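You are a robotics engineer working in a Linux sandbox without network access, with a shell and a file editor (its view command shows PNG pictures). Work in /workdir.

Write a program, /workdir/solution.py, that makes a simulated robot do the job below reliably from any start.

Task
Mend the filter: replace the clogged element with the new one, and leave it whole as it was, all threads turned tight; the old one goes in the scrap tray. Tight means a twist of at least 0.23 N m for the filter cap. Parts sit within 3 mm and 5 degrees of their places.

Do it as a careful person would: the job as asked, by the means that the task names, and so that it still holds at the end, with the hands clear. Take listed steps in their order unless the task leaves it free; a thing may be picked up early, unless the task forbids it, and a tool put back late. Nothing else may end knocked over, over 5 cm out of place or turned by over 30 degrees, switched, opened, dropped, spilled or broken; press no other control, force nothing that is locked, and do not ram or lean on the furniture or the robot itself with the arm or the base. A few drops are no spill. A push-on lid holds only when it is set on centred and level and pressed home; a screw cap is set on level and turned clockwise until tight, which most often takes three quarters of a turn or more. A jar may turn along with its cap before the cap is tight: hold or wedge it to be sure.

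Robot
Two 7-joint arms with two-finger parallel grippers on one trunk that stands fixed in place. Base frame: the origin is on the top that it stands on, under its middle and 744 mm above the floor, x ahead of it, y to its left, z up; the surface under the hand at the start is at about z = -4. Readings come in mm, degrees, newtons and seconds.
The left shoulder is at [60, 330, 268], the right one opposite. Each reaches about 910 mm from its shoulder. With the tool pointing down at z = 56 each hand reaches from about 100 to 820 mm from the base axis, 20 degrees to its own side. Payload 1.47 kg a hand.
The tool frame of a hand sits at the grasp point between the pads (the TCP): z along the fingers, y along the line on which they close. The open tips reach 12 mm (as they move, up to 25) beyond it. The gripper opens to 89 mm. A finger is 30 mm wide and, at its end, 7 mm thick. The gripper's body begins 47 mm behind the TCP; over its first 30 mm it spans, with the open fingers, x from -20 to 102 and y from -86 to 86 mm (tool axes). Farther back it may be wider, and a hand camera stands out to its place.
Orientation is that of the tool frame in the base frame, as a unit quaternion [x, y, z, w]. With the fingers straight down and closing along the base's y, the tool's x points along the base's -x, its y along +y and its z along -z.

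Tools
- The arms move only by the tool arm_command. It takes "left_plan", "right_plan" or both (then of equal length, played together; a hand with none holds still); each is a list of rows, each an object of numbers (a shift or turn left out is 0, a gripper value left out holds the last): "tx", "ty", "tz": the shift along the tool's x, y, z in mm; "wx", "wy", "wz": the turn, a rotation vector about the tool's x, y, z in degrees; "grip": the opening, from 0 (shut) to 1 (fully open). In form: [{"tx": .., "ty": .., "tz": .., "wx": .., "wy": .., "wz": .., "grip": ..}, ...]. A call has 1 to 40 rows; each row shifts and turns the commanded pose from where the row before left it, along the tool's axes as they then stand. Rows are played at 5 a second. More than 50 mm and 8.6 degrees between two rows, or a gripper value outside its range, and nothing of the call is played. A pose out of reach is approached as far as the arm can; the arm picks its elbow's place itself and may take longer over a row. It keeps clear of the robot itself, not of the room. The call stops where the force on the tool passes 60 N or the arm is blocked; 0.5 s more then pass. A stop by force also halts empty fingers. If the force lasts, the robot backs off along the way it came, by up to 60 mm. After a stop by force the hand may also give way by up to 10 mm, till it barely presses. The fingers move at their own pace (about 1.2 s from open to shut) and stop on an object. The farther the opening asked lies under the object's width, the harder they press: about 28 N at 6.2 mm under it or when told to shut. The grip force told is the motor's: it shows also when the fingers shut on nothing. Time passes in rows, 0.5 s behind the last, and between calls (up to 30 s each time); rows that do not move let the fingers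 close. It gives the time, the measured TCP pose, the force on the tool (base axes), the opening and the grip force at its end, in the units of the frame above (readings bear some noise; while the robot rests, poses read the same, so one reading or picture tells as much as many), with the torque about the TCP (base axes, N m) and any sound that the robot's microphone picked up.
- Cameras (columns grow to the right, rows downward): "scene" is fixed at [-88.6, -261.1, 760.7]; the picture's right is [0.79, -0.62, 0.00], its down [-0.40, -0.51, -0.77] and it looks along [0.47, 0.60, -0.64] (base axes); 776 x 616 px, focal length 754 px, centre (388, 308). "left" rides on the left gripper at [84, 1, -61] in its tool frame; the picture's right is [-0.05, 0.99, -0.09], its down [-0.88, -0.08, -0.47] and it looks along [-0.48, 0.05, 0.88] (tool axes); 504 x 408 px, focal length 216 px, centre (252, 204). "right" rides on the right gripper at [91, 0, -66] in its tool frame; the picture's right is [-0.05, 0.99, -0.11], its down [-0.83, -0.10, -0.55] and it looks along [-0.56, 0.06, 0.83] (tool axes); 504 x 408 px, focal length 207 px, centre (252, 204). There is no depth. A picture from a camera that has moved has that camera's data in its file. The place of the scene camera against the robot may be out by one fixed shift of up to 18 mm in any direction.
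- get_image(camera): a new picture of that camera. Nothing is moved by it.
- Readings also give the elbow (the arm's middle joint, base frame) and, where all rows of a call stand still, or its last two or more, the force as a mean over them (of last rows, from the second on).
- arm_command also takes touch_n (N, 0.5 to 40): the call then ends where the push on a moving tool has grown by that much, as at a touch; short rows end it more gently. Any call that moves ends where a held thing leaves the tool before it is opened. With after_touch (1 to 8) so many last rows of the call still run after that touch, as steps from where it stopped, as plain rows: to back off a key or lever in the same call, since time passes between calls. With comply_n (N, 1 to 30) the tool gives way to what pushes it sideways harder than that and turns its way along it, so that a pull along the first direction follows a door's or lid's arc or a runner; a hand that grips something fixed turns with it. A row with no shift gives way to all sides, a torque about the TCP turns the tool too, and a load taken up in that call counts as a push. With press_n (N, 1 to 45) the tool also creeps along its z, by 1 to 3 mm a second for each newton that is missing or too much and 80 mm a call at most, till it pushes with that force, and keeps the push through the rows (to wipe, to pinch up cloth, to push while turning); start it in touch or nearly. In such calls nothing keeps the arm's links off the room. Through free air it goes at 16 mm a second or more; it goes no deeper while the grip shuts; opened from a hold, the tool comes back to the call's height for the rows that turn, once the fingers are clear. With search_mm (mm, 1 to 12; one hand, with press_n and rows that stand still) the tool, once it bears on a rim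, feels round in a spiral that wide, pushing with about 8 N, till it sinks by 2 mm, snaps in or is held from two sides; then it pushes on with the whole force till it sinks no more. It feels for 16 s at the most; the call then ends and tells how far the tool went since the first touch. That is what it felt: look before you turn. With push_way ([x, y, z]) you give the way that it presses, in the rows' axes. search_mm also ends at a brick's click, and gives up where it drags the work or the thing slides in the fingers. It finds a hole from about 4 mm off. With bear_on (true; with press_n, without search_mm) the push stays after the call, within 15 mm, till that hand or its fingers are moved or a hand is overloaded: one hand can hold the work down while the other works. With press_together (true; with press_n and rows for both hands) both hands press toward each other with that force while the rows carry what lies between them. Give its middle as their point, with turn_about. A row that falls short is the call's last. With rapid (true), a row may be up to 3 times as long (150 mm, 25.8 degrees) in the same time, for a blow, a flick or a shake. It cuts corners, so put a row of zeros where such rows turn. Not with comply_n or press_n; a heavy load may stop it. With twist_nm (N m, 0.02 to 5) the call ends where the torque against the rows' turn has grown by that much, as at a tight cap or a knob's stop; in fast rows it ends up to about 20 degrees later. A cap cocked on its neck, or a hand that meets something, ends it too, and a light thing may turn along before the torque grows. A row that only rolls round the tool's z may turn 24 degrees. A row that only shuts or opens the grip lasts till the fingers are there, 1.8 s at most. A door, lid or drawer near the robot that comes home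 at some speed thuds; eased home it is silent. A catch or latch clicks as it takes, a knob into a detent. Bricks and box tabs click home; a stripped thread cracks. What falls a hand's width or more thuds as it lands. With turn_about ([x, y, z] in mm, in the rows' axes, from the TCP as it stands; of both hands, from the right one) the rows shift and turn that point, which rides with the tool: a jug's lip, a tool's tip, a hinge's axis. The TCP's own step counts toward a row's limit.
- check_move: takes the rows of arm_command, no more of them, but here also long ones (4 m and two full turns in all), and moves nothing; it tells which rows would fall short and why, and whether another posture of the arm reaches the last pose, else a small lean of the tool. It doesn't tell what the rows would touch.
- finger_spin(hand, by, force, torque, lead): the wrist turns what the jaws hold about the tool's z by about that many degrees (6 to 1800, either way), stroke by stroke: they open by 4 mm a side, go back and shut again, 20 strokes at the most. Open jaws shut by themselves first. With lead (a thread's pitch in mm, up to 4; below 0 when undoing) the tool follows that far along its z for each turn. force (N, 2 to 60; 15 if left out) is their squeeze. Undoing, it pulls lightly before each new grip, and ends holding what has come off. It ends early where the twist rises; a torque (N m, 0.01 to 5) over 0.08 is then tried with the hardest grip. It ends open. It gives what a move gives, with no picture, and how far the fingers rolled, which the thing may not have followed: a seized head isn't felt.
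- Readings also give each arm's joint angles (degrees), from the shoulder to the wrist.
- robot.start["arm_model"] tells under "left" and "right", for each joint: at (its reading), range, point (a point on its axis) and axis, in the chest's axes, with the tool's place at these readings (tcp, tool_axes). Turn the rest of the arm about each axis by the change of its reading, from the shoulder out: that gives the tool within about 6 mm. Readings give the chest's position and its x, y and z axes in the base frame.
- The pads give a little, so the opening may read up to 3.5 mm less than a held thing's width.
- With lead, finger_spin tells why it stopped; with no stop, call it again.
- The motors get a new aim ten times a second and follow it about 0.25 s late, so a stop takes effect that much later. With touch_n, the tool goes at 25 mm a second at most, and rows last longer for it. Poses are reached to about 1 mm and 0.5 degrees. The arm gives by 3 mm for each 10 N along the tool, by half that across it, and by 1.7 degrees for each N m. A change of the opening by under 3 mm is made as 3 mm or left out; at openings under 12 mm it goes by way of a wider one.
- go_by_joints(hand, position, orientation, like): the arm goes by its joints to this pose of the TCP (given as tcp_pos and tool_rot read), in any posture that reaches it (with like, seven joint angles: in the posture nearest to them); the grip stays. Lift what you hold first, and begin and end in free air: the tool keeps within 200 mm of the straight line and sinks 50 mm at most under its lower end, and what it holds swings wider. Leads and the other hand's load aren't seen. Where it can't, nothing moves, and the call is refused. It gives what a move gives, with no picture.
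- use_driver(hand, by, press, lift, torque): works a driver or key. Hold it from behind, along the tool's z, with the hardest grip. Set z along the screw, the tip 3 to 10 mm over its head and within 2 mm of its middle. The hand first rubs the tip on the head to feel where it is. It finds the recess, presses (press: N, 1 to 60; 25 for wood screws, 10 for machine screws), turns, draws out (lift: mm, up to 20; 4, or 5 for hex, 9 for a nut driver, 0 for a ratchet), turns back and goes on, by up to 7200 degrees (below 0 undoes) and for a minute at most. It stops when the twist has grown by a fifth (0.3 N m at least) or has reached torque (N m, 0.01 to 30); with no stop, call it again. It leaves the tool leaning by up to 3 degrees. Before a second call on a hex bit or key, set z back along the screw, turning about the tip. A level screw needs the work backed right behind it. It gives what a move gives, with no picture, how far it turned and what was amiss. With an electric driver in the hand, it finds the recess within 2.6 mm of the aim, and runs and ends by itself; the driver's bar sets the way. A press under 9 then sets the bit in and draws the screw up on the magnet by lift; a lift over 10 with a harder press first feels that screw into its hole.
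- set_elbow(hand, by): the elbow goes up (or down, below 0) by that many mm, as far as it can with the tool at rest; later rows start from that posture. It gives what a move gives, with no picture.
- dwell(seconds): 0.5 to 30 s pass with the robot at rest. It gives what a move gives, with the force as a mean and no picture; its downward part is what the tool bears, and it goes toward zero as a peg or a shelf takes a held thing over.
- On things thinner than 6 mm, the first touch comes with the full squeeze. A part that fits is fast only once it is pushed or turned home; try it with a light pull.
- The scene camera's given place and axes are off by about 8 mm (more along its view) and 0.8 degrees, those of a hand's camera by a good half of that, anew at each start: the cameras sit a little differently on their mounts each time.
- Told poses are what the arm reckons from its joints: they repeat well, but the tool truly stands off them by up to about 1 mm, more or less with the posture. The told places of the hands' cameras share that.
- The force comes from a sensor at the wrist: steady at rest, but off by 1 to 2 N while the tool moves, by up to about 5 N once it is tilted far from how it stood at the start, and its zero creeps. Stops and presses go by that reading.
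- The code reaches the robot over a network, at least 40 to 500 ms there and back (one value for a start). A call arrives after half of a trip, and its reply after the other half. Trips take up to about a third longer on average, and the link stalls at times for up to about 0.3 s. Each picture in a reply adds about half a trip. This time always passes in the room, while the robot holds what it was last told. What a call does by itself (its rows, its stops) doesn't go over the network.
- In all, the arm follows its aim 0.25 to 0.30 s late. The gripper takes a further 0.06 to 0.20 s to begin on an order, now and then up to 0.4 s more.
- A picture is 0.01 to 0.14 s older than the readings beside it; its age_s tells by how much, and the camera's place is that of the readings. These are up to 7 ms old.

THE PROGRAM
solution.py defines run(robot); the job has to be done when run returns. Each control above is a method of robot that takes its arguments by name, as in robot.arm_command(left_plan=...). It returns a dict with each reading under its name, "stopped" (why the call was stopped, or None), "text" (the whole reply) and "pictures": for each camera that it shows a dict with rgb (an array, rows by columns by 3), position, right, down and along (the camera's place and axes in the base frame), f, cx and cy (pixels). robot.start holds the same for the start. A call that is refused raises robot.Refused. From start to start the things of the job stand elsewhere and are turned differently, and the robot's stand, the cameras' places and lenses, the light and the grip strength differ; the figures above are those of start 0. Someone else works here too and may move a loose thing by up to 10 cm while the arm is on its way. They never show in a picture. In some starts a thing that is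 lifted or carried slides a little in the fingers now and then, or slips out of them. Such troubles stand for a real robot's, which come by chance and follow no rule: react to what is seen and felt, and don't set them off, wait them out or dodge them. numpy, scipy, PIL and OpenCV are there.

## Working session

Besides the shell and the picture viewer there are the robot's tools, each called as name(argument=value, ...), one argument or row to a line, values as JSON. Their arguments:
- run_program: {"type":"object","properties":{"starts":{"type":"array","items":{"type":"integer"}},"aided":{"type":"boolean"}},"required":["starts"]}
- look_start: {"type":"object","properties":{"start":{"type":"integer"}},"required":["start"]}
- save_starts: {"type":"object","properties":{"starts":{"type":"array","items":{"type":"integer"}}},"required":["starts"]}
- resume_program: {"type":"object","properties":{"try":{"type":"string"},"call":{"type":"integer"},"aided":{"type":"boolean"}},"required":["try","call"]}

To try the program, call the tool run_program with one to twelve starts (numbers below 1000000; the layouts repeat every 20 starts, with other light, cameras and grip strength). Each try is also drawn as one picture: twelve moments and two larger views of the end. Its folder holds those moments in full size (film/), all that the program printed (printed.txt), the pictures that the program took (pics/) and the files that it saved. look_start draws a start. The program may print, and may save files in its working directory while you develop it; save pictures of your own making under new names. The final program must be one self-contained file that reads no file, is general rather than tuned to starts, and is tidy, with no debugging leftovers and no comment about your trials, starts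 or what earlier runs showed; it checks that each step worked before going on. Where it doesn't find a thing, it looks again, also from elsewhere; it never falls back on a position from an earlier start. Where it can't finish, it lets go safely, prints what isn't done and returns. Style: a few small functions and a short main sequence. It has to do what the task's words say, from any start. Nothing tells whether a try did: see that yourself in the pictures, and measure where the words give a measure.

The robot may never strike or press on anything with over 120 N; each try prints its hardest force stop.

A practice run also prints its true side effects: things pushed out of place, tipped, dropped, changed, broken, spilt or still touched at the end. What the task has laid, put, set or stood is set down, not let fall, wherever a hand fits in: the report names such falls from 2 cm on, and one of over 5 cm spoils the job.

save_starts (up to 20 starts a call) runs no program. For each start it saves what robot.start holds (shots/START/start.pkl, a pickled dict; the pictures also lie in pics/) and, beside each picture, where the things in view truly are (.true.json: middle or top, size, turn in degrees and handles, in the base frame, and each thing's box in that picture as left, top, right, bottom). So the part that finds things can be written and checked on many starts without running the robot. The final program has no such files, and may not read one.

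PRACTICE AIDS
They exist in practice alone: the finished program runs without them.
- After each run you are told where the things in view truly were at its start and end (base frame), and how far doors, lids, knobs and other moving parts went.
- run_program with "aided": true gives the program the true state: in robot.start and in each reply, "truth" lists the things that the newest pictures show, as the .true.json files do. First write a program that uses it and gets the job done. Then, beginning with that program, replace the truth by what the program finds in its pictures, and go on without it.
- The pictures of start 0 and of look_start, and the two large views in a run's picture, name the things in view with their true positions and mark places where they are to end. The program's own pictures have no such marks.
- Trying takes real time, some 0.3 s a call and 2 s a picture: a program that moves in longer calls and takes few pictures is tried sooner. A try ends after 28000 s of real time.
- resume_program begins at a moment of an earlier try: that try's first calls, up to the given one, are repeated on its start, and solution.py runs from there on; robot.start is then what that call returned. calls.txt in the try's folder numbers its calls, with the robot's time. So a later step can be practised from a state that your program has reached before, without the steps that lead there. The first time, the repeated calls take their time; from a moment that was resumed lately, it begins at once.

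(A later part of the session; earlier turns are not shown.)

View /workdir/pics/t.png

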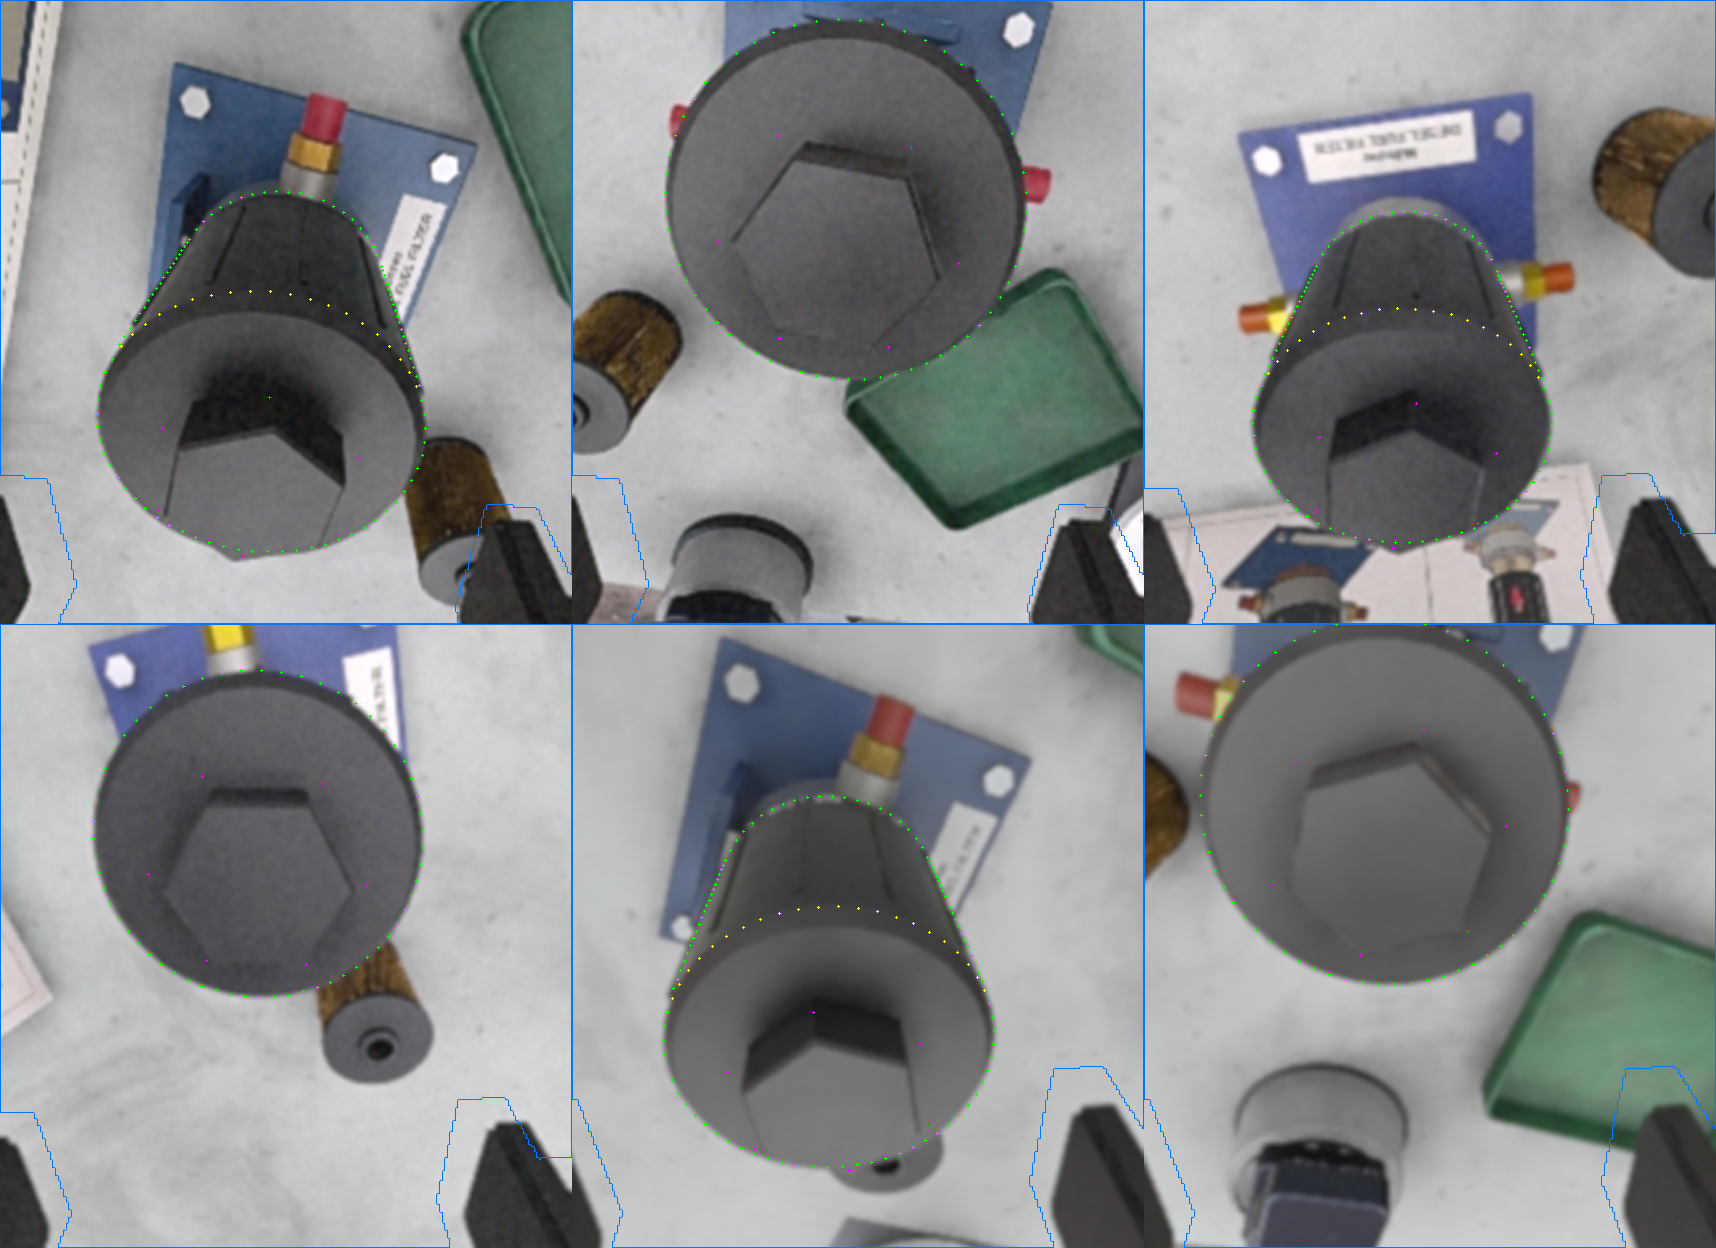

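```bash
cd /workdir && ls && ls src dev runs && cat src/10_head.py src/20_parts.py src/40_see.py
```

```text
dev
pics
runs
shots
solution.py
src
start0
dev:
a1.py
cal.pkl
col.py
e1.py
e2.py
e3.py
e4.py
e5.py
lib0.py
mont.py
off.py
pk.py
t1.py

runs:
002_start0
003_start0
004_start0
005_start0
006_start0
007_start21
007_start33
008_start21
009_start23
009_start24
009_start26
009_start31
009_start32
009_start33
009_start35

src:
10_head.py
20_parts.py
40_see.py
"""Replace the element of a diesel fuel filter with the right arm and its hand camera.

Units are mm, degrees, N and N m in the base frame. A hand pose is (x, y, z, yaw, lean): yaw is the
heading of the camera's side of the hand, lean its tilt from the vertical about the closing line.
"""
from dataclasses import dataclass

import cv2
import numpy as np
from scipy.spatial.transform import Rotation

UP = np.array([0.0, 0.0, 1.0])
OPEN = 89.0          # widest opening of the gripper
PAD = 15.0           # half the width of a finger


class Unfinished(Exception):
    """A step can't be completed."""


# ---------------------------------------------------------------- geometry

def wrap(angle, period=360.0):
    return (angle + period / 2) % period - period / 2


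def length(v):
    return np.linalg.norm(v, axis=-1)


def unit(v):
    return v / (length(v)[..., None] + 1e-9)


def dot(a, b):
    return np.sum(a * b, axis=-1, keepdims=True)


def heading(v):
    return np.degrees(np.arctan2(v[1], v[0]))


def compass(angle):
    """Level unit vectors with the given headings."""
    a = np.radians(angle)
    return np.stack([np.cos(a), np.sin(a), np.zeros_like(a)], axis=-1)


def attitude(yaw, lean=0.0):
    return Rotation.from_euler("ZXY", [yaw, 180.0, lean], degrees=True)


def tip_reach(opening):
    """How far the finger tips stand beyond the TCP; they swing on links of 55 mm."""
    return np.sqrt(55.0 ** 2 - (opening / 2 - 9.0) ** 2) - 30.0


# ---------------------------------------------------------------- the filter's parts

@dataclass(frozen=True)
class Shape:
    """A round part at the filter's nominal size; heights count from its foot."""
    colour: str
    radius: float
    body: float          # height without the boss or hex head
    height: float
    seat: float          # height of its foot over the table in the whole filter
    pinch: float         # height at which the fingers take it
    rims: tuple          # (radius, height) of the lower and the upper rim
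    rings: tuple = ()    # (radius, height) of further edges on its top


CAP = Shape("dark", 39.0, 86.0, 98.4, 62.0, 93.0, ((39.0, 0.0), (38.5, 84.0)))
ELEMENT = Shape("dark", 27.0, 72.0, 76.8, 41.7, 55.0, ((27.0, 0.0), (27.0, 72.0)), ((6.0, 76.8),))
STRAINER = Shape("cream", 24.0, 12.0, 16.8, 113.7, 6.0, ((24.0, 2.0), (24.0, 12.0)), ((6.0, 16.8),))
RETAINER = Shape("red", 18.0, 13.0, 13.0, 125.7, 6.5, ((18.0, 0.0), (18.0, 13.0)))
HEX = 40.0           # the cap's head across its flats
PITCH = 3.0          # of the cap's thread


@dataclass(eq=False)
class Part:
    """A part and where it is believed to be: the middle of its body, and its axis from foot to top."""
    name: str
    shape: Shape
    middle: np.ndarray = None
    axis: np.ndarray = None
    scale: float = 1.0

    @property
    def radius(self):
        return self.shape.radius * self.scale

    @property
    def half(self):
        return self.shape.body * self.scale / 2

    @property
    def tilt(self):
        return np.degrees(np.arccos(np.clip(self.axis[2], -1, 1)))

    @property
    def drop(self):
        """How far its lowest point lies under its middle."""
        return self.half * abs(self.axis[2]) + self.radius * length(self.axis[:2])

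    def point(self, height):
        """The point of its axis at a nominal height."""
        return self.middle + self.axis * (height * self.scale - self.half)

    def at(self, middle, axis=UP, scale=None):
        return Part(self.name, self.shape, middle, axis, scale or self.scale)


# ---------------------------------------------------------------- seeing

def finger_boxes(opening):
    """Corners of boxes round both fingers, their links and the gripper's body, in tool axes."""
    side, tip = opening / 2, tip_reach(opening)
    spans = [(16, side - 1, side + 8, tip - 20, tip + 1), (17, side - 1, side + 17, tip - 55, tip - 15),
             (20, side - 3, side + 30, tip - 70, tip - 48), (22, 0, side + 45, -90, tip - 62), (38, 0, 62, -110, -52)]
    return [np.array([[x, sign * y, z] for x in (-half, half) for y in (y0, y1) for z in (z0, z1)])
            for half, y0, y1, z0, z1 in spans for sign in (-1, 1)]


class View:
    """A picture of the hand camera, with colours relative to the table's."""

    def __init__(self, picture, camera, opening):
        self.camera = camera
        self.focal, self.centre = picture["f"], np.array([picture["cx"], picture["cy"]]) - 0.5
        self.told_eye = np.array(picture["position"], float)
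        self.told_axes = np.array([picture["right"], picture["down"], picture["along"]], float)
        self.rot = Rotation.from_matrix(self.told_axes.T @ camera.axes)
        self.tcp = self.told_eye - self.rot.apply(camera.place)
        self.rgb = (cv2.GaussianBlur(picture["rgb"].astype(np.float32), (0, 0), 0.7) + 4) / (camera.table + 4)
        self.clear = np.ones(self.rgb.shape[:2], np.float32)
        for box in finger_boxes(opening):
            self.cover(self.clear, self.tcp + self.rot.apply(box))
        r, g, b = cv2.split(self.rgb)
        amber = np.clip(np.log(np.minimum(r, g) / b) - 0.15, 0, 0.5)
        self.colours = {"dark": -np.log(np.maximum(np.maximum(b, 2 * g - r), 0.3)) / 0.35,
                        "red": np.log(r / np.maximum(g, 2 * g - b)) / 0.35,
                        "cream": np.log(np.maximum(np.minimum(g, r), 3 * amber)) / 0.12}

    @property
    def eye(self):
        return self.told_eye + self.rot.apply(self.camera.error[:3])

    def project(self, points):
        axes = Rotation.from_rotvec(self.camera.error[3:], degrees=True).as_matrix() @ self.told_axes
        local = (points - self.eye) @ axes.T
        return self.centre + self.focal * local[..., :2] / np.maximum(local[..., 2:], 1.0)

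    def cover(self, mask, points):
        cv2.fillConvexPoly(mask, cv2.convexHull(self.project(points).round().astype(np.int32)), 0)


def sample(image, pixels):
    """The image's values at fractional pixels; zero outside it."""
    flat = pixels.reshape(-1, 2).astype(np.float32)
    padded = np.resize(flat, (len(flat) // 1000 + 1, 1000, 2))
    values = cv2.remap(image, padded, None, cv2.INTER_LINEAR)
    return values.reshape(-1, *image.shape[2:])[:len(flat)].reshape(pixels.shape[:-1] + image.shape[2:])


def edges(part, eye):
    """Points on a part's edges, a second point beside each, and their kind: 1 outline, 0 inner, -1 unseen."""
    sight = eye - part.point(0)
    level = sight @ part.axis / part.scale
    out = sight - part.axis * dot(sight, part.axis)
    u = unit(out)
    v = np.cross(part.axis, u)
    limb = np.arccos(min(1.0, part.radius / (length(out) + 1e-6)))
    angle = np.radians(np.arange(-177.0, 180.0, 6.0))
    radial = np.outer(np.cos(angle), u) + np.outer(np.sin(angle), v)
    front = abs(angle) < limb
    (_, low), (_, high) = part.shape.rims
    kinds = [np.where(front, 0, 1) if face_seen else np.where(front, 1, -1) for face_seen in (level < low, level > high)]
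    kinds += [np.full(len(angle), 0 if level > height + 30 else -1) for _, height in part.shape.rings]
    points = [part.point(height) + radial * radius * part.scale for radius, height in part.shape.rims + part.shape.rings]
    ways = [np.cross(part.axis, radial)] * len(points)
    heights = np.arange(low + 4, high - 3, 4.0)[:, None]
    for side in (-limb, limb):
        points.append(part.point(heights) + part.radius * (np.cos(side) * u + np.sin(side) * v))
        ways.append(np.tile(part.axis, (len(heights), 1)))
        kinds.append(np.full(len(heights), 1 if limb > 0.3 else -1))
    return np.vstack(points), np.vstack(ways), np.hstack(kinds)


def across(view, points, ways):
    """Pixels of edge points, and the directions across the edge in the picture."""
    pixels = view.project(points)
    along = unit(view.project(points + 0.1 * ways) - pixels)
    return pixels, along[..., ::-1] * [1, -1]


def edge_offsets(view, part, reach):
    """Per edge point: the normal, how far along it the picture shows the edge, and a weight."""
    points, ways, kinds = edges(part, view.eye)
    pixels, normals = across(view, points, ways)
    normals *= np.where(dot(normals, pixels - view.project(part.middle)) < 0, -1, 1)
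    steps = np.arange(-reach - 1, reach + 1.01, 0.5)
    lines = pixels[:, None] + steps[:, None] * normals[:, None]
    rgb, colour = sample(view.rgb, lines), sample(view.colours[part.shape.colour], lines)
    slope = length(rgb[:, 2:] - rgb[:, :-2])
    slope[(kinds[:, None] == 1) & (colour[:, 2:] > colour[:, :-2])] = 0
    before, here, after = slope[:, :-2], slope[:, 1:-1], slope[:, 2:]
    peaks = np.where((here >= before) & (here > after), here, 0)
    best = np.arange(len(pixels)), np.argmax(peaks * np.exp(-(steps[2:-2] / reach) ** 2), axis=1)
    offsets = steps[2:-2][best[1]] + 0.25 * np.clip((after - before)[best] / ((2 * here - before - after)[best] + 1e-6), -1, 1)
    seen = (kinds >= 0) & (sample(view.clear, pixels) > 0.99)
    return normals, offsets, seen * np.clip(peaks[best] / 0.08 - 0.25, 0, 1) * np.where(kinds == 1, 1.0, 0.4)


def fit(views, model, spread, reaches=(8, 6, 4, 3, 2, 2, 2)):
    """The parameters, near zero within their spread, for which the model's edges lie on the pictures' edges."""
    spread = np.array(spread, float)
    x = np.zeros(len(spread))

    def pixels(x):
        part = model(x * spread)
        return np.vstack([view.project(edges(part, view.eye)[0]) for view in views])

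    for reach in reaches:
        moved = [pixels(x + step) for step in 1e-3 * np.eye(len(x))]
        now = pixels(x)
        found = [edge_offsets(view, model(x * spread), reach) for view in views]
        normals, offsets, weights = (np.concatenate(column) for column in zip(*found))
        slopes = np.hstack([dot(other - now, normals) for other in moved]) / 1e-3
        step = np.zeros(len(x))
        for _ in range(5):
            w = weights / (1 + ((offsets - slopes @ step) / (0.25 * reach)) ** 2)
            step = np.linalg.solve(slopes.T * w @ slopes + np.eye(len(x)), slopes.T @ (w * offsets) - x)
        x += step
    return model(x * spread)


def likeness(view, part, middles, axes, clear=None):
    """For many poses at once: the share of the part's outline that shows its colour inside and not outside."""
    ray = unit(middles - view.eye)
    u = unit(np.cross(ray, view.told_axes[0]))
    angle = np.radians(np.arange(0.0, 360.0, 30.0))[:, None]
    outward = np.cos(angle) * u[:, None] + np.sin(angle) * np.cross(ray, u)[:, None]
    upward = dot(outward, axes[:, None])
    rim = np.sign(upward) * part.half * axes[:, None] + part.radius * unit(outward - upward * axes[:, None])
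    rim = np.concatenate([rim, 0.517 * (rim + np.roll(rim, 1, axis=1))], axis=1)
    outward = np.concatenate([outward, unit(outward + np.roll(outward, 1, axis=1))], axis=1)
    margin = outward * (2.0 + length(middles - view.eye)[:, None, None] / view.focal)
    colour = view.colours[part.shape.colour]
    inner, core, outer = (view.project(middles[:, None] + r) for r in (rim - margin, 0.6 * rim, rim + margin))
    contrast = np.minimum(sample(colour, inner), sample(colour, core)) - sample(colour, outer)
    clear = view.clear if clear is None else clear
    seen = (sample(clear, inner) > 0.99) & (sample(clear, outer) > 0.99)
    return np.sum(np.clip(contrast, -0.5, 1) * seen, axis=1) / np.maximum(seen.sum(axis=1), 18)


def hex_turn(views, cap):
    """The heading, modulo 60 degrees, to which a flat of the cap's head faces."""
    turns = np.arange(0.0, 60.0)
    out = compass(turns[:, None, None] + np.arange(0.0, 360.0, 60.0)[:, None])
    ways = np.cross(UP, out)
    ring = cap.scale * HEX * (out / 2 + np.linspace(-0.26, 0.26, 11)[:, None] * ways)
    score = 0
    for view in views:
        grey = np.log(view.rgb.mean(axis=2) + 0.1)
        for height in (CAP.body, CAP.height):
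            pixels, normals = across(view, cap.point(height) + ring, ways)
            profile = np.array([sample(grey, pixels + step * normals) for step in np.arange(-2.0, 2.1, 0.5)])
            step = abs(np.clip(profile[3:] - profile[:-3], -0.12, 0.12).mean(axis=-1))
            score += step.max(axis=0).sum(axis=-1)
    return heading(compass(6 * turns).T @ np.maximum(score - np.percentile(score, 75), 0)) / 6
```

```bash
cd /workdir && cat dev/a1.py
```

```text
import numpy as np, cv2, pickle, time
from scipy.spatial.transform import Rotation as Rot

LOG = open('log.txt','w')
def log(*a):
    print(*a, file=LOG); LOG.flush()
def tool_rot(yaw, lean=0.0):
    return Rot.from_euler('ZXY', [yaw, 180, lean], degrees=True)
def tip(w):
    return np.sqrt(55**2-(w/2-9)**2) - 30
def wrap(a, period=360):
    return (a+period/2) % period - period/2
TRUTH = {}
def upd(r):
    for o in r.get('truth', []): TRUTH[o['name']] = o

class Arm:
    n = 0
    def __init__(s, robot, side):
        s.robot, s.side = robot, side
        s.shoulder = np.array(robot.start['arm_model'][side]['point'][0][:2])
        s.sg = np.sign(robot.start['arm_model'][side]['axis'][6][2])
        s.read(robot.start)
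    yaw = 0.0
    def azimuth(s, p):
        return np.degrees(np.arctan2(p[1]-s.shoulder[1], p[0]-s.shoulder[0]))
    def read(s, r):
        s.r = r; p = s.side+'_'
        s.pos = np.array(r[p+'tcp_pos'], float); s.rot = Rot.from_quat(r[p+'tool_rot'])
        s.force = np.array(r[p+'force']); s.torque = np.array(r[p+'wrist_torque']); s.width = r[p+'gripper_width']
        y = s.rot.apply([0,1,0]); h = np.degrees(np.arctan2(y[0], -y[1]))
        s.yaw = s.azimuth(s.pos) + s.sg*r[p+'joint angles'][6]
        s.yaw += wrap(h-s.yaw)
        z = (tool_rot(s.yaw).inv()*s.rot).apply([0,0,1]); s.lean = np.degrees(np.arctan2(z[0], z[2]))
        s.stopped = r['stopped']
        extra = {k:v for k,v in r.items() if not k.startswith(('left_','right_','chest','stopped in','right joints','left joints')) and k not in('t','text','pictures','truth','stopped','arm_model')}
        if extra or (s.stopped and ' asked' not in s.stopped): s.show('EVENT'); log('    ', s.stopped, extra); print('EVENT', r['t'], s.stopped, [str(v)[:100] for v in extra.values()])
    def show(s, tag):
        r = s.r; p = s.side+'_'
        log(tag, 't', r['t'], 'pos', r[p+'tcp_pos'], 'yl', round(s.yaw,1), round(s.lean,1), 'F', r[p+'force'], 'T', r[p+'wrist_torque'], 'w', r[p+'gripper_width'], r[p+'gripper_force'], 'j', np.round(r[p+'joint angles']).astype(int).tolist(), 'STOP' if s.stopped else '')
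    def rows(s, ways, step=40, turn=8):
        a = np.r_[s.pos, s.yaw, s.lean]; p, R = s.pos, s.rot; out = []
        W = []; c = a
        for b in np.array(ways, float):
            y = c[3] + s.azimuth(b) - s.azimuth(c)
            if abs(y-b[3]) > 10: W.append(np.r_[b[:3], y, b[4]])
            W.append(b); c = b
        for b in W:
            pure = np.allclose(a[:3], b[:3]) and a[4]==b[4]==0
            n = max(1, int(np.ceil(max(np.linalg.norm((b-a)[:3])/step, np.linalg.norm((b-a)[3:])/(20 if pure else turn)))))
            for q in np.linspace(a, b, n+1)[1:]:
                R2 = tool_rot(*q[3:])
                out.append(dict(zip(('tx','ty','tz','wx','wy','wz'), np.round([*R.inv().apply(q[:3]-p), *(R.inv()*R2).as_rotvec(degrees=True)],4).tolist())))
                p, R = q[:3], R2
            a = b
        return out
    def play(s, rows, **k):
        for i in range(0, len(rows), 40):
            s.read(s.robot.arm_command(**{s.side+'_plan': rows[i:i+40]}, **k))
            if s.stopped: break
        return s.stopped
    def go(s, *ways, step=40, turn=8, **k):
        return s.play(s.rows(ways, step, turn), **k)
    def shift(s, d, step=10, **k):
        n = max(1, int(np.ceil(np.linalg.norm(d)/step)))
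        return s.play([dict(zip(('tx','ty','tz'), map(float, s.rot.inv().apply(d)/n)))]*n, **k)
    def roll(s, by, step=20, lead=0, **k):
        n = max(1, int(np.ceil(abs(by)/step)))
        row = {'wz': float(by/n)}
        if lead: row['tz'] = float(lead*by/360/n)
        return s.play([row]*n, **k)
    def settle(s, p):
        es = []
        for _ in range(1):
            e = np.array(p[:3])-s.pos; es.append(e.round(1).tolist())
            if np.linalg.norm(e[:2]) < .7: break
            s.shift(e*[1,1,0])
    def travel(s, p, z=250):
        s.go([*s.pos[:2], max(z, s.pos[2]), s.yaw, s.lean], [*p[:2], max(z,p[2]), *p[3:]], p)
    def check(s, *ways):
        r = s.robot.check_move(**{s.side+'_plan': s.rows(ways, 150, 40)})
        return r['text']
    def grip(s, w):
        return s.play([{'grip': float(np.clip(w/89,0,1))}])
    def pic(s, tag, cam=None):
        cam = cam or s.side
        r = s.robot.get_image(camera=cam); upd(r)
        p = dict(r['pictures'][cam]); p['tcp']=s.pos; p['rot']=s.rot.as_quat(); p['truth']=dict(TRUTH); p['width']=s.width; p['side']=cam
        Arm.n += 1
        pickle.dump(p, open(f'{Arm.n:03d}_{tag}.pkl','wb'))

def foot(name):
    o = TRUTH[name]; return np.array([*o['centre'][:2], o['foot_top_z'][0]])
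def pose_for(h, p):
    r = np.linalg.norm(p[:2]-h.shoulder); az = h.azimuth(p); sg = -1 if h.side=='right' else 1
    if r > 640: return az, min(45, 12+(r-640)/5)
    if r < 260: return az - sg*150, 20
    if np.linalg.norm(p[:2]) < 220: return az+sg*70, 0
    return az+sg*100, 0
def take(h, name, up, yl=None):
    d = TRUTH[name]['size'][0]
    for _ in range(3):
        f = foot(name); yaw, lean = yl or pose_for(h, f)
        if name == 'filter cap':
            d = TRUTH[name]['size'][0]*.51; yaw += wrap(TRUTH[name]['yaw']-90-yaw, 60)
        p = f + [0,0,up] - tool_rot(yaw, lean).apply([0,0,tip(d)])
        if lean: p = f + [0,0,up+8] - tool_rot(yaw, lean).apply([0,0,tip(d)-15])
        h.travel([*p+[0,0,55], yaw, lean]); h.grip(89); h.pic('before_'+name); h.show('hover '+name)
        if np.linalg.norm(foot(name)-f) < 2: break
        print('MOVED', name, f, foot(name), h.r['t'])
    h.grip(d+16)
    h.go([*p+[0,0,10], yaw, lean], step=5, touch_n=4); h.settle(p); h.go([*p, yaw, lean], step=4, touch_n=4)
    h.grip(0); h.show('grip '+name); h.pic('grip_'+name)
    if np.linalg.norm(foot(name)-f) > 3: print('MOVED LATE', name, f, foot(name), h.r['t'])
    h.off = h.rot.inv().apply(foot(name)-h.pos)
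    h.shift([0,0,20], step=4); h.shift([0,0,(290 if name=='filter cap' else 220)-h.pos[2]], step=15); h.show('lifted')
    inhand(h, name, 'up')
def inhand(h, name, tag):
    h.pic(tag+'_'+name)
    off = h.rot.inv().apply(foot(name)-h.pos)
    log('  inhand', tag, name, (off-h.off).round(1), TRUTH[name]['tilt'])
    if np.linalg.norm(off-h.off) > 2 or TRUTH[name]['tilt']>1: print('SLID', tag, name, (off-h.off).round(1), TRUTH[name]['tilt'], h.r['t']); h.off = off
    if h.width < 10: h.pic('lost','scene'); print(TRUTH[name]); raise StopIteration
def put(h, name, f, yaw, high=8, release=True):
    lean = round(h.lean) if abs(h.lean)>3 else 0
    p = f - tool_rot(yaw, lean).apply(h.off)
    h.travel([*p+[0,0,high+15], yaw, lean], z=h.pos[2]); h.show('over'); inhand(h, name, 'over')
    p = f - tool_rot(yaw, lean).apply(h.off)
    h.settle(p); h.go([*p+[0,0,min(high,22)], yaw, lean], step=5, touch_n=5); h.settle(p)
    h.shift([0,0,p[2]-4-h.pos[2]], step=2, touch_n=7); h.show(f'put {name} exp {p.round(1)}')
    if release and h.pos[2]-p[2] > 2.2:
        h.play([{}]*3, press_n=8, search_mm=4, push_way=h.rot.inv().apply([0,0,-1]).tolist()); h.show('searched')
    if release:
        h.grip(h.width+14); h.shift([0,0,50]); h.grip(89); h.pic('after_'+name); log('   ', TRUTH[name])
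def spots(h, c):
    g = np.mgrid[130:600:10, -450:450:10].reshape(2,-1).T.astype(float)
    def box(o):
        q = Rot.from_euler('z', -o['yaw'], degrees=True).apply(np.c_[g-o['centre'][:2], np.zeros(len(g))])[:,:2]
        return np.linalg.norm(np.maximum(abs(q)-np.array(o['size'][:2])/2, 0), axis=1)
    r = np.linalg.norm(g-h.shoulder, axis=1)
    ok = (r>270)&(r<630)
    if 'leaflet' in TRUTH: ok &= box(TRUTH['leaflet'])>80
    else: ok &= (g[:,0]<c[0]+60)&(abs(g[:,1]-c[1])<(130 if c[0]>450 else 400))
    t = TRUTH['diesel scrap']; ok &= box(dict(t, centre=t['top']))>60
    for q, rad in [(c[:2],150),(foot('new element')[:2],140),([0,0],200),([60,330],220),([60,-330],220)]: ok &= np.linalg.norm(g-q,axis=1)>rad
    out = []
    for rad in (150, 85, 85):
        i = np.argmin(np.where(ok, np.linalg.norm(g-c[:2],axis=1), 1e9)); out.append(g[i]); ok &= np.linalg.norm(g-g[i],axis=1)>rad
    return out
def job(robot):
    upd(robot.start)
    L, h = Arm(robot, 'left'), Arm(robot, 'right')
    L.show('L'); h.show('R')
    for a, sg in ((h,-1),(L,1)):
        p = [300, sg*170, 420]
        a.go([*p, a.yaw+wrap(180-a.yaw), 0]); a.show('survey')
    L.pic('survey'); h.pic('survey')
    L.go([330, 330, 420, L.yaw+34, 0]); L.pic('survey')
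    L.go([235, 630, 420, L.yaw+60, 0]); L.show('park')
    cap = TRUTH['filter cap']; c = foot('filter cap'); top = cap['foot_top_z'][1]; S = cap['size'][2]/93; z0 = foot('new element')[2]
    az = h.azimuth(c)
    for rel, dx, z in [(-130,0,260),(-130,0,top+25),(-45,-50,top+40),(45,0,top+25),(130,-50,top+40),(130,0,top+25)]:
        h.go([*(np.r_[c[:2], z]+tool_rot(az+rel).apply([dx,0,0])), az+rel, 0]); h.show('cal'); h.pic('cal')
    h.go([*c[:2], top+35, h.yaw, 0]); h.grip(0); h.shift([0,0,-20], step=1.5, touch_n=3); h.show('touch'); h.pic('touch'); h.shift([0,0,15]); h.grip(55)
    y0 = az-120; y0 += wrap(cap['yaw']-90-y0, 60)
    h.roll(h.yaw-y0)
    p = [*c[:2], top+tip(38)-9*S]
    h.go([*p[:2], p[2]+12, y0, 0]); h.settle(p); h.shift([0,0,p[2]-h.pos[2]], step=3, touch_n=4); h.show('at hex')
    for k in range(6):
        h.grip(0); h.show('grip')
        h.roll(-240, step=20, lead=3, twist_nm=1.5); h.show('turned')
        z = h.pos[2]; h.shift([0,0,10], step=2, touch_n=5); h.show('pull')
        if not h.stopped: break
        h.grip(56); h.roll(240); h.shift([0,0,z-h.pos[2]]); h.settle(p)
    h.pic('grip_filter cap'); h.off = h.rot.inv().apply(foot('filter cap')-h.pos)
    h.shift([0,0,90*S], step=8); inhand(h, 'filter cap', 'up')
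    sp = spots(h, c); log(sp)
    fy = az-100
    f = np.r_[sp[0], z0]; put(h, 'filter cap', f, pose_for(h, f)[0])
    h.travel([*c[:2], top+30, fy, 0]); h.pic('stack')
    seats = {}
    for name, q in (('retainer', sp[1]), ('strainer', sp[2])):
        seats[name] = foot(name)
        take(h, name, 2.5, (fy,0)); f = np.r_[q, z0]; put(h, name, f, pose_for(h, f)[0])
    seats['new element'] = foot('clogged element')
    f = np.array(TRUTH['diesel scrap']['top']); yaw, lean = pose_for(h, f)
    take(h, 'clogged element', 45*S, (az if lean else fy, lean))
    put(h, 'clogged element', f, yaw, high=30)
    if np.linalg.norm(f-TRUTH['diesel scrap']['top'])>3: print('TRAY MOVED')
    h.travel([*c[:2], 130, fy, 0]); h.pic('bowl')
    take(h, 'new element', 45*S); put(h, 'new element', seats['new element'], az if abs(h.lean)>3 else fy, high=40)
    for name in ('strainer', 'retainer'):
        take(h, name, 2.5); put(h, name, seats[name], fy)
    take(h, 'filter cap', 84*S); put(h, 'filter cap', c, az+120, high=80*S, release=False)
    for k in range(6):
        h.roll(240, step=12, lead=3, twist_nm=0.1); h.show('screw')
        if h.stopped: break
        h.grip(56); h.roll(-240); h.settle(c); h.grip(0); h.show('grip')
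    for k in range(12):
        h.roll(8, step=.5, twist_nm=.45-max(0,h.torque[2])); h.show('slow')
        if h.stopped: break
    h.pic('tight'); log(TRUTH['filter cap'], cap)
    h.grip(60); h.shift([0,0,100], step=20)
def run(robot):
    try: job(robot)
    except StopIteration: print('lost')
```

```bash
cd /workdir && cat dev/off.py dev/t1.py dev/pk.py dev/mont.py
```

```text
import pickle,glob,sys,types
src=''.join(open(f).read() for f in sorted(glob.glob('/workdir/src/*.py')))
exec(src)
def load(f): return pickle.load(open(f,'rb'))
def old_camera(d):
    ps=[load(f) for f in sorted(glob.glob(d+'/*.pkl'))]
    ps=[p for p in ps if p['side']=='right']
    c=types.SimpleNamespace()
    c.place=np.median([Rotation.from_quat(p['rot']).inv().apply(p['position']-p['tcp']) for p in ps],0)
    c.axes=np.median([Rotation.from_quat(p['rot']).inv().apply([p['right'],p['down'],p['along']]) for p in ps],0)
    c.table=np.median(ps[0]['rgb'][:180].reshape(-1,3),0).astype(np.float32); c.error=np.zeros(6)
    return c
def overlay(view, parts, box=(140,70,360,310), sc=3, extra=None, label=''):
    im=np.clip((view.rgb/1.6)**.7*255,0,255).astype(np.uint8)
    im=cv2.resize(im[box[1]:box[3],box[0]:box[2]],None,fx=sc,fy=sc,interpolation=cv2.INTER_CUBIC)
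    m=cv2.resize(view.clear[box[1]:box[3],box[0]:box[2]],None,fx=sc,fy=sc,interpolation=cv2.INTER_NEAREST).astype(np.uint8)
    cv2.drawContours(im,cv2.findContours(m,cv2.RETR_LIST,cv2.CHAIN_APPROX_NONE)[0],-1,(0,120,255),1)
    for part in parts:
        P,_,k=edges(part,view.eye)
        for uv,kk in zip((view.project(P)-box[:2]+.5)*sc-.5,k):
            if kk>=0: cv2.circle(im,tuple(uv.round().astype(int).tolist()),1,(0,255,0) if kk else (255,255,0),-1)
    if extra is not None:
        for uv in (view.project(extra)-box[:2]+.5)*sc-.5: cv2.circle(im,tuple(uv.round().astype(int).tolist()),1,(255,0,255),-1)
    cv2.putText(im,label,(3,14),0,.5,(255,255,0),1)
    return im
def sheet(ims,cols,out='/workdir/pics/t.png'):
    while len(ims)%cols: ims=ims+[ims[0]*0]
    cv2.imwrite(out,np.vstack([np.hstack(ims[i:i+cols]) for i in range(0,len(ims),cols)])[:,:,::-1])
np.set_printoptions(precision=2,suppress=True,linewidth=200)
exec(open('/workdir/dev/off.py').read())
import re
ims=[]; out={}
for d in sorted(glob.glob('/workdir/runs/00[89]*')):
    if d.endswith('32'): continue
    cam=old_camera(d)
    ps=[load(f) for f in sorted(glob.glob(d+'/*cal.pkl'))]
    views=[View(p,cam,p['width']) for p in ps]
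    T=ps[0]['truth']['filter cap']; L=open(d+'/log.txt').read()
    top=eval(re.search(r'touch t \S+ pos (\[.*?\])',L)[1])[2]-tip_reach(0)
    w=[float(re.search(r'grip %s .* w (\S+)'%n,L)[1]) for n in ('t','retainer','strainer','clogged')]
    cap=Part('cap',CAP,np.array([T['centre'][0]+3,T['centre'][1]-3,top]),UP)
    def model(x):
        cam.error=x[3:]; s=T['size'][0]/78+x[2]
        return cap.at(cap.middle+[x[0],x[1],-s*(CAP.height-CAP.body/2)],UP,s)
    c=fit(views,model,[10,10,.05,3,3,3,.3,.3,.3],(12,10,8,6,4,3,2,2,2))
    t=hex_turn(views,c)
    print(d[-7:],'dxy',c.middle[:2]-T['centre'][:2],'s',round(c.scale,3),round((T['size'][0]+T['size'][2])/176.4,3),np.array(w)/c.scale,'top',round(top,1),T['foot_top_z'][1],cam.error,'hex',round(wrap(t-T['yaw'],60),1))
    out[d]=(cam.error,c.scale,c.middle)
    if d[-2:] in('31','33','23'):
        for i in (1,2): ims.append(overlay(views[i],[c],extra=c.point(CAP.height)+compass(t+30+np.arange(6)*60.)*HEX/2/.866*c.scale,sc=2.6))
sheet(ims,3); pickle.dump(out,open('/workdir/dev/cal.pkl','wb'))
import sys,pickle,glob,numpy as np,os
from PIL import Image, ImageDraw
# usage: pk.py out cols scale x0 y0 x1 y1 globs...
out, cols, sc = sys.argv[1], int(sys.argv[2]), float(sys.argv[3]); box=tuple(map(int,sys.argv[4:8])); fs = [f for g in sys.argv[8:] for f in sorted(glob.glob('runs/'+g+'*.pkl'))]
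w,h=int((box[2]-box[0])*sc),int((box[3]-box[1])*sc)
W=Image.new('RGB',(w*cols,h*((len(fs)+cols-1)//cols)))
for i,f in enumerate(fs):
    a=pickle.load(open(f,'rb'))['rgb']; a=(255*(a/255.)**float(os.environ.get('G',1))).astype(np.uint8)
    im=Image.fromarray(a).crop(box).resize((w,h),Image.LANCZOS); ImageDraw.Draw(im).text((3,3),f[5:-4],fill=(255,255,0))
    W.paste(im,(w*(i%cols),h*(i//cols)))
W.save(out)
import sys
from PIL import Image, ImageDraw
# usage: mont.py out cols scale files...
out, cols, sc = sys.argv[1], int(sys.argv[2]), float(sys.argv[3]); fs = sys.argv[4:]
ims=[Image.open(f).convert('RGB') for f in fs]
w,h=int(504*sc),int(408*sc)
W=Image.new('RGB',(w*cols,h*((len(ims)+cols-1)//cols)))
for i,(f,im) in enumerate(zip(fs,ims)):
    im=im.resize((w,h),Image.LANCZOS); ImageDraw.Draw(im).text((3,3),f.replace('runs/','').replace('pics/','')[-40:],fill=(255,255,0))
    W.paste(im,(w*(i%cols),h*(i//cols)))
W.save(out)
```

```bash
cd /workdir && ls runs/009_start31 && G=0.55 python dev/pk.py pics/t.png 3 2.6 140 70 360 310 '009_start31/*cal'
```

```text
001_survey.pkl
002_survey.pkl
003_survey.pkl
004_cal.pkl
005_cal.pkl
006_cal.pkl
007_cal.pkl
008_cal.pkl
009_cal.pkl
010_touch.pkl
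011_grip_filter cap.pkl
012_up_filter cap.pkl
013_over_filter cap.pkl
014_after_filter cap.pkl
015_stack.pkl
016_before_retainer.pkl
017_grip_retainer.pkl
018_up_retainer.pkl
019_over_retainer.pkl
020_after_retainer.pkl
021_before_strainer.pkl
022_grip_strainer.pkl
023_up_strainer.pkl
024_over_strainer.pkl
025_after_strainer.pkl
026_before_clogged element.pkl
027_grip_clogged element.pkl
028_up_clogged element.pkl
029_over_clogged element.pkl
030_after_clogged element.pkl
031_bowl.pkl
032_before_new element.pkl
033_grip_new element.pkl
034_up_new element.pkl
035_over_new element.pkl
036_after_new element.pkl
037_before_strainer.pkl
038_grip_strainer.pkl
039_up_strainer.pkl
040_over_strainer.pkl
041_after_strainer.pkl
042_before_retainer.pkl
043_grip_retainer.pkl
044_up_retainer.pkl
045_over_retainer.pkl
046_after_retainer.pkl
047_before_filter cap.pkl
048_grip_filter cap.pkl
049_up_filter cap.pkl
050_over_filter cap.pkl
051_tight.pkl
calls.txt
film
film.png
log.txt
pics
printed.txt
solution.py
```

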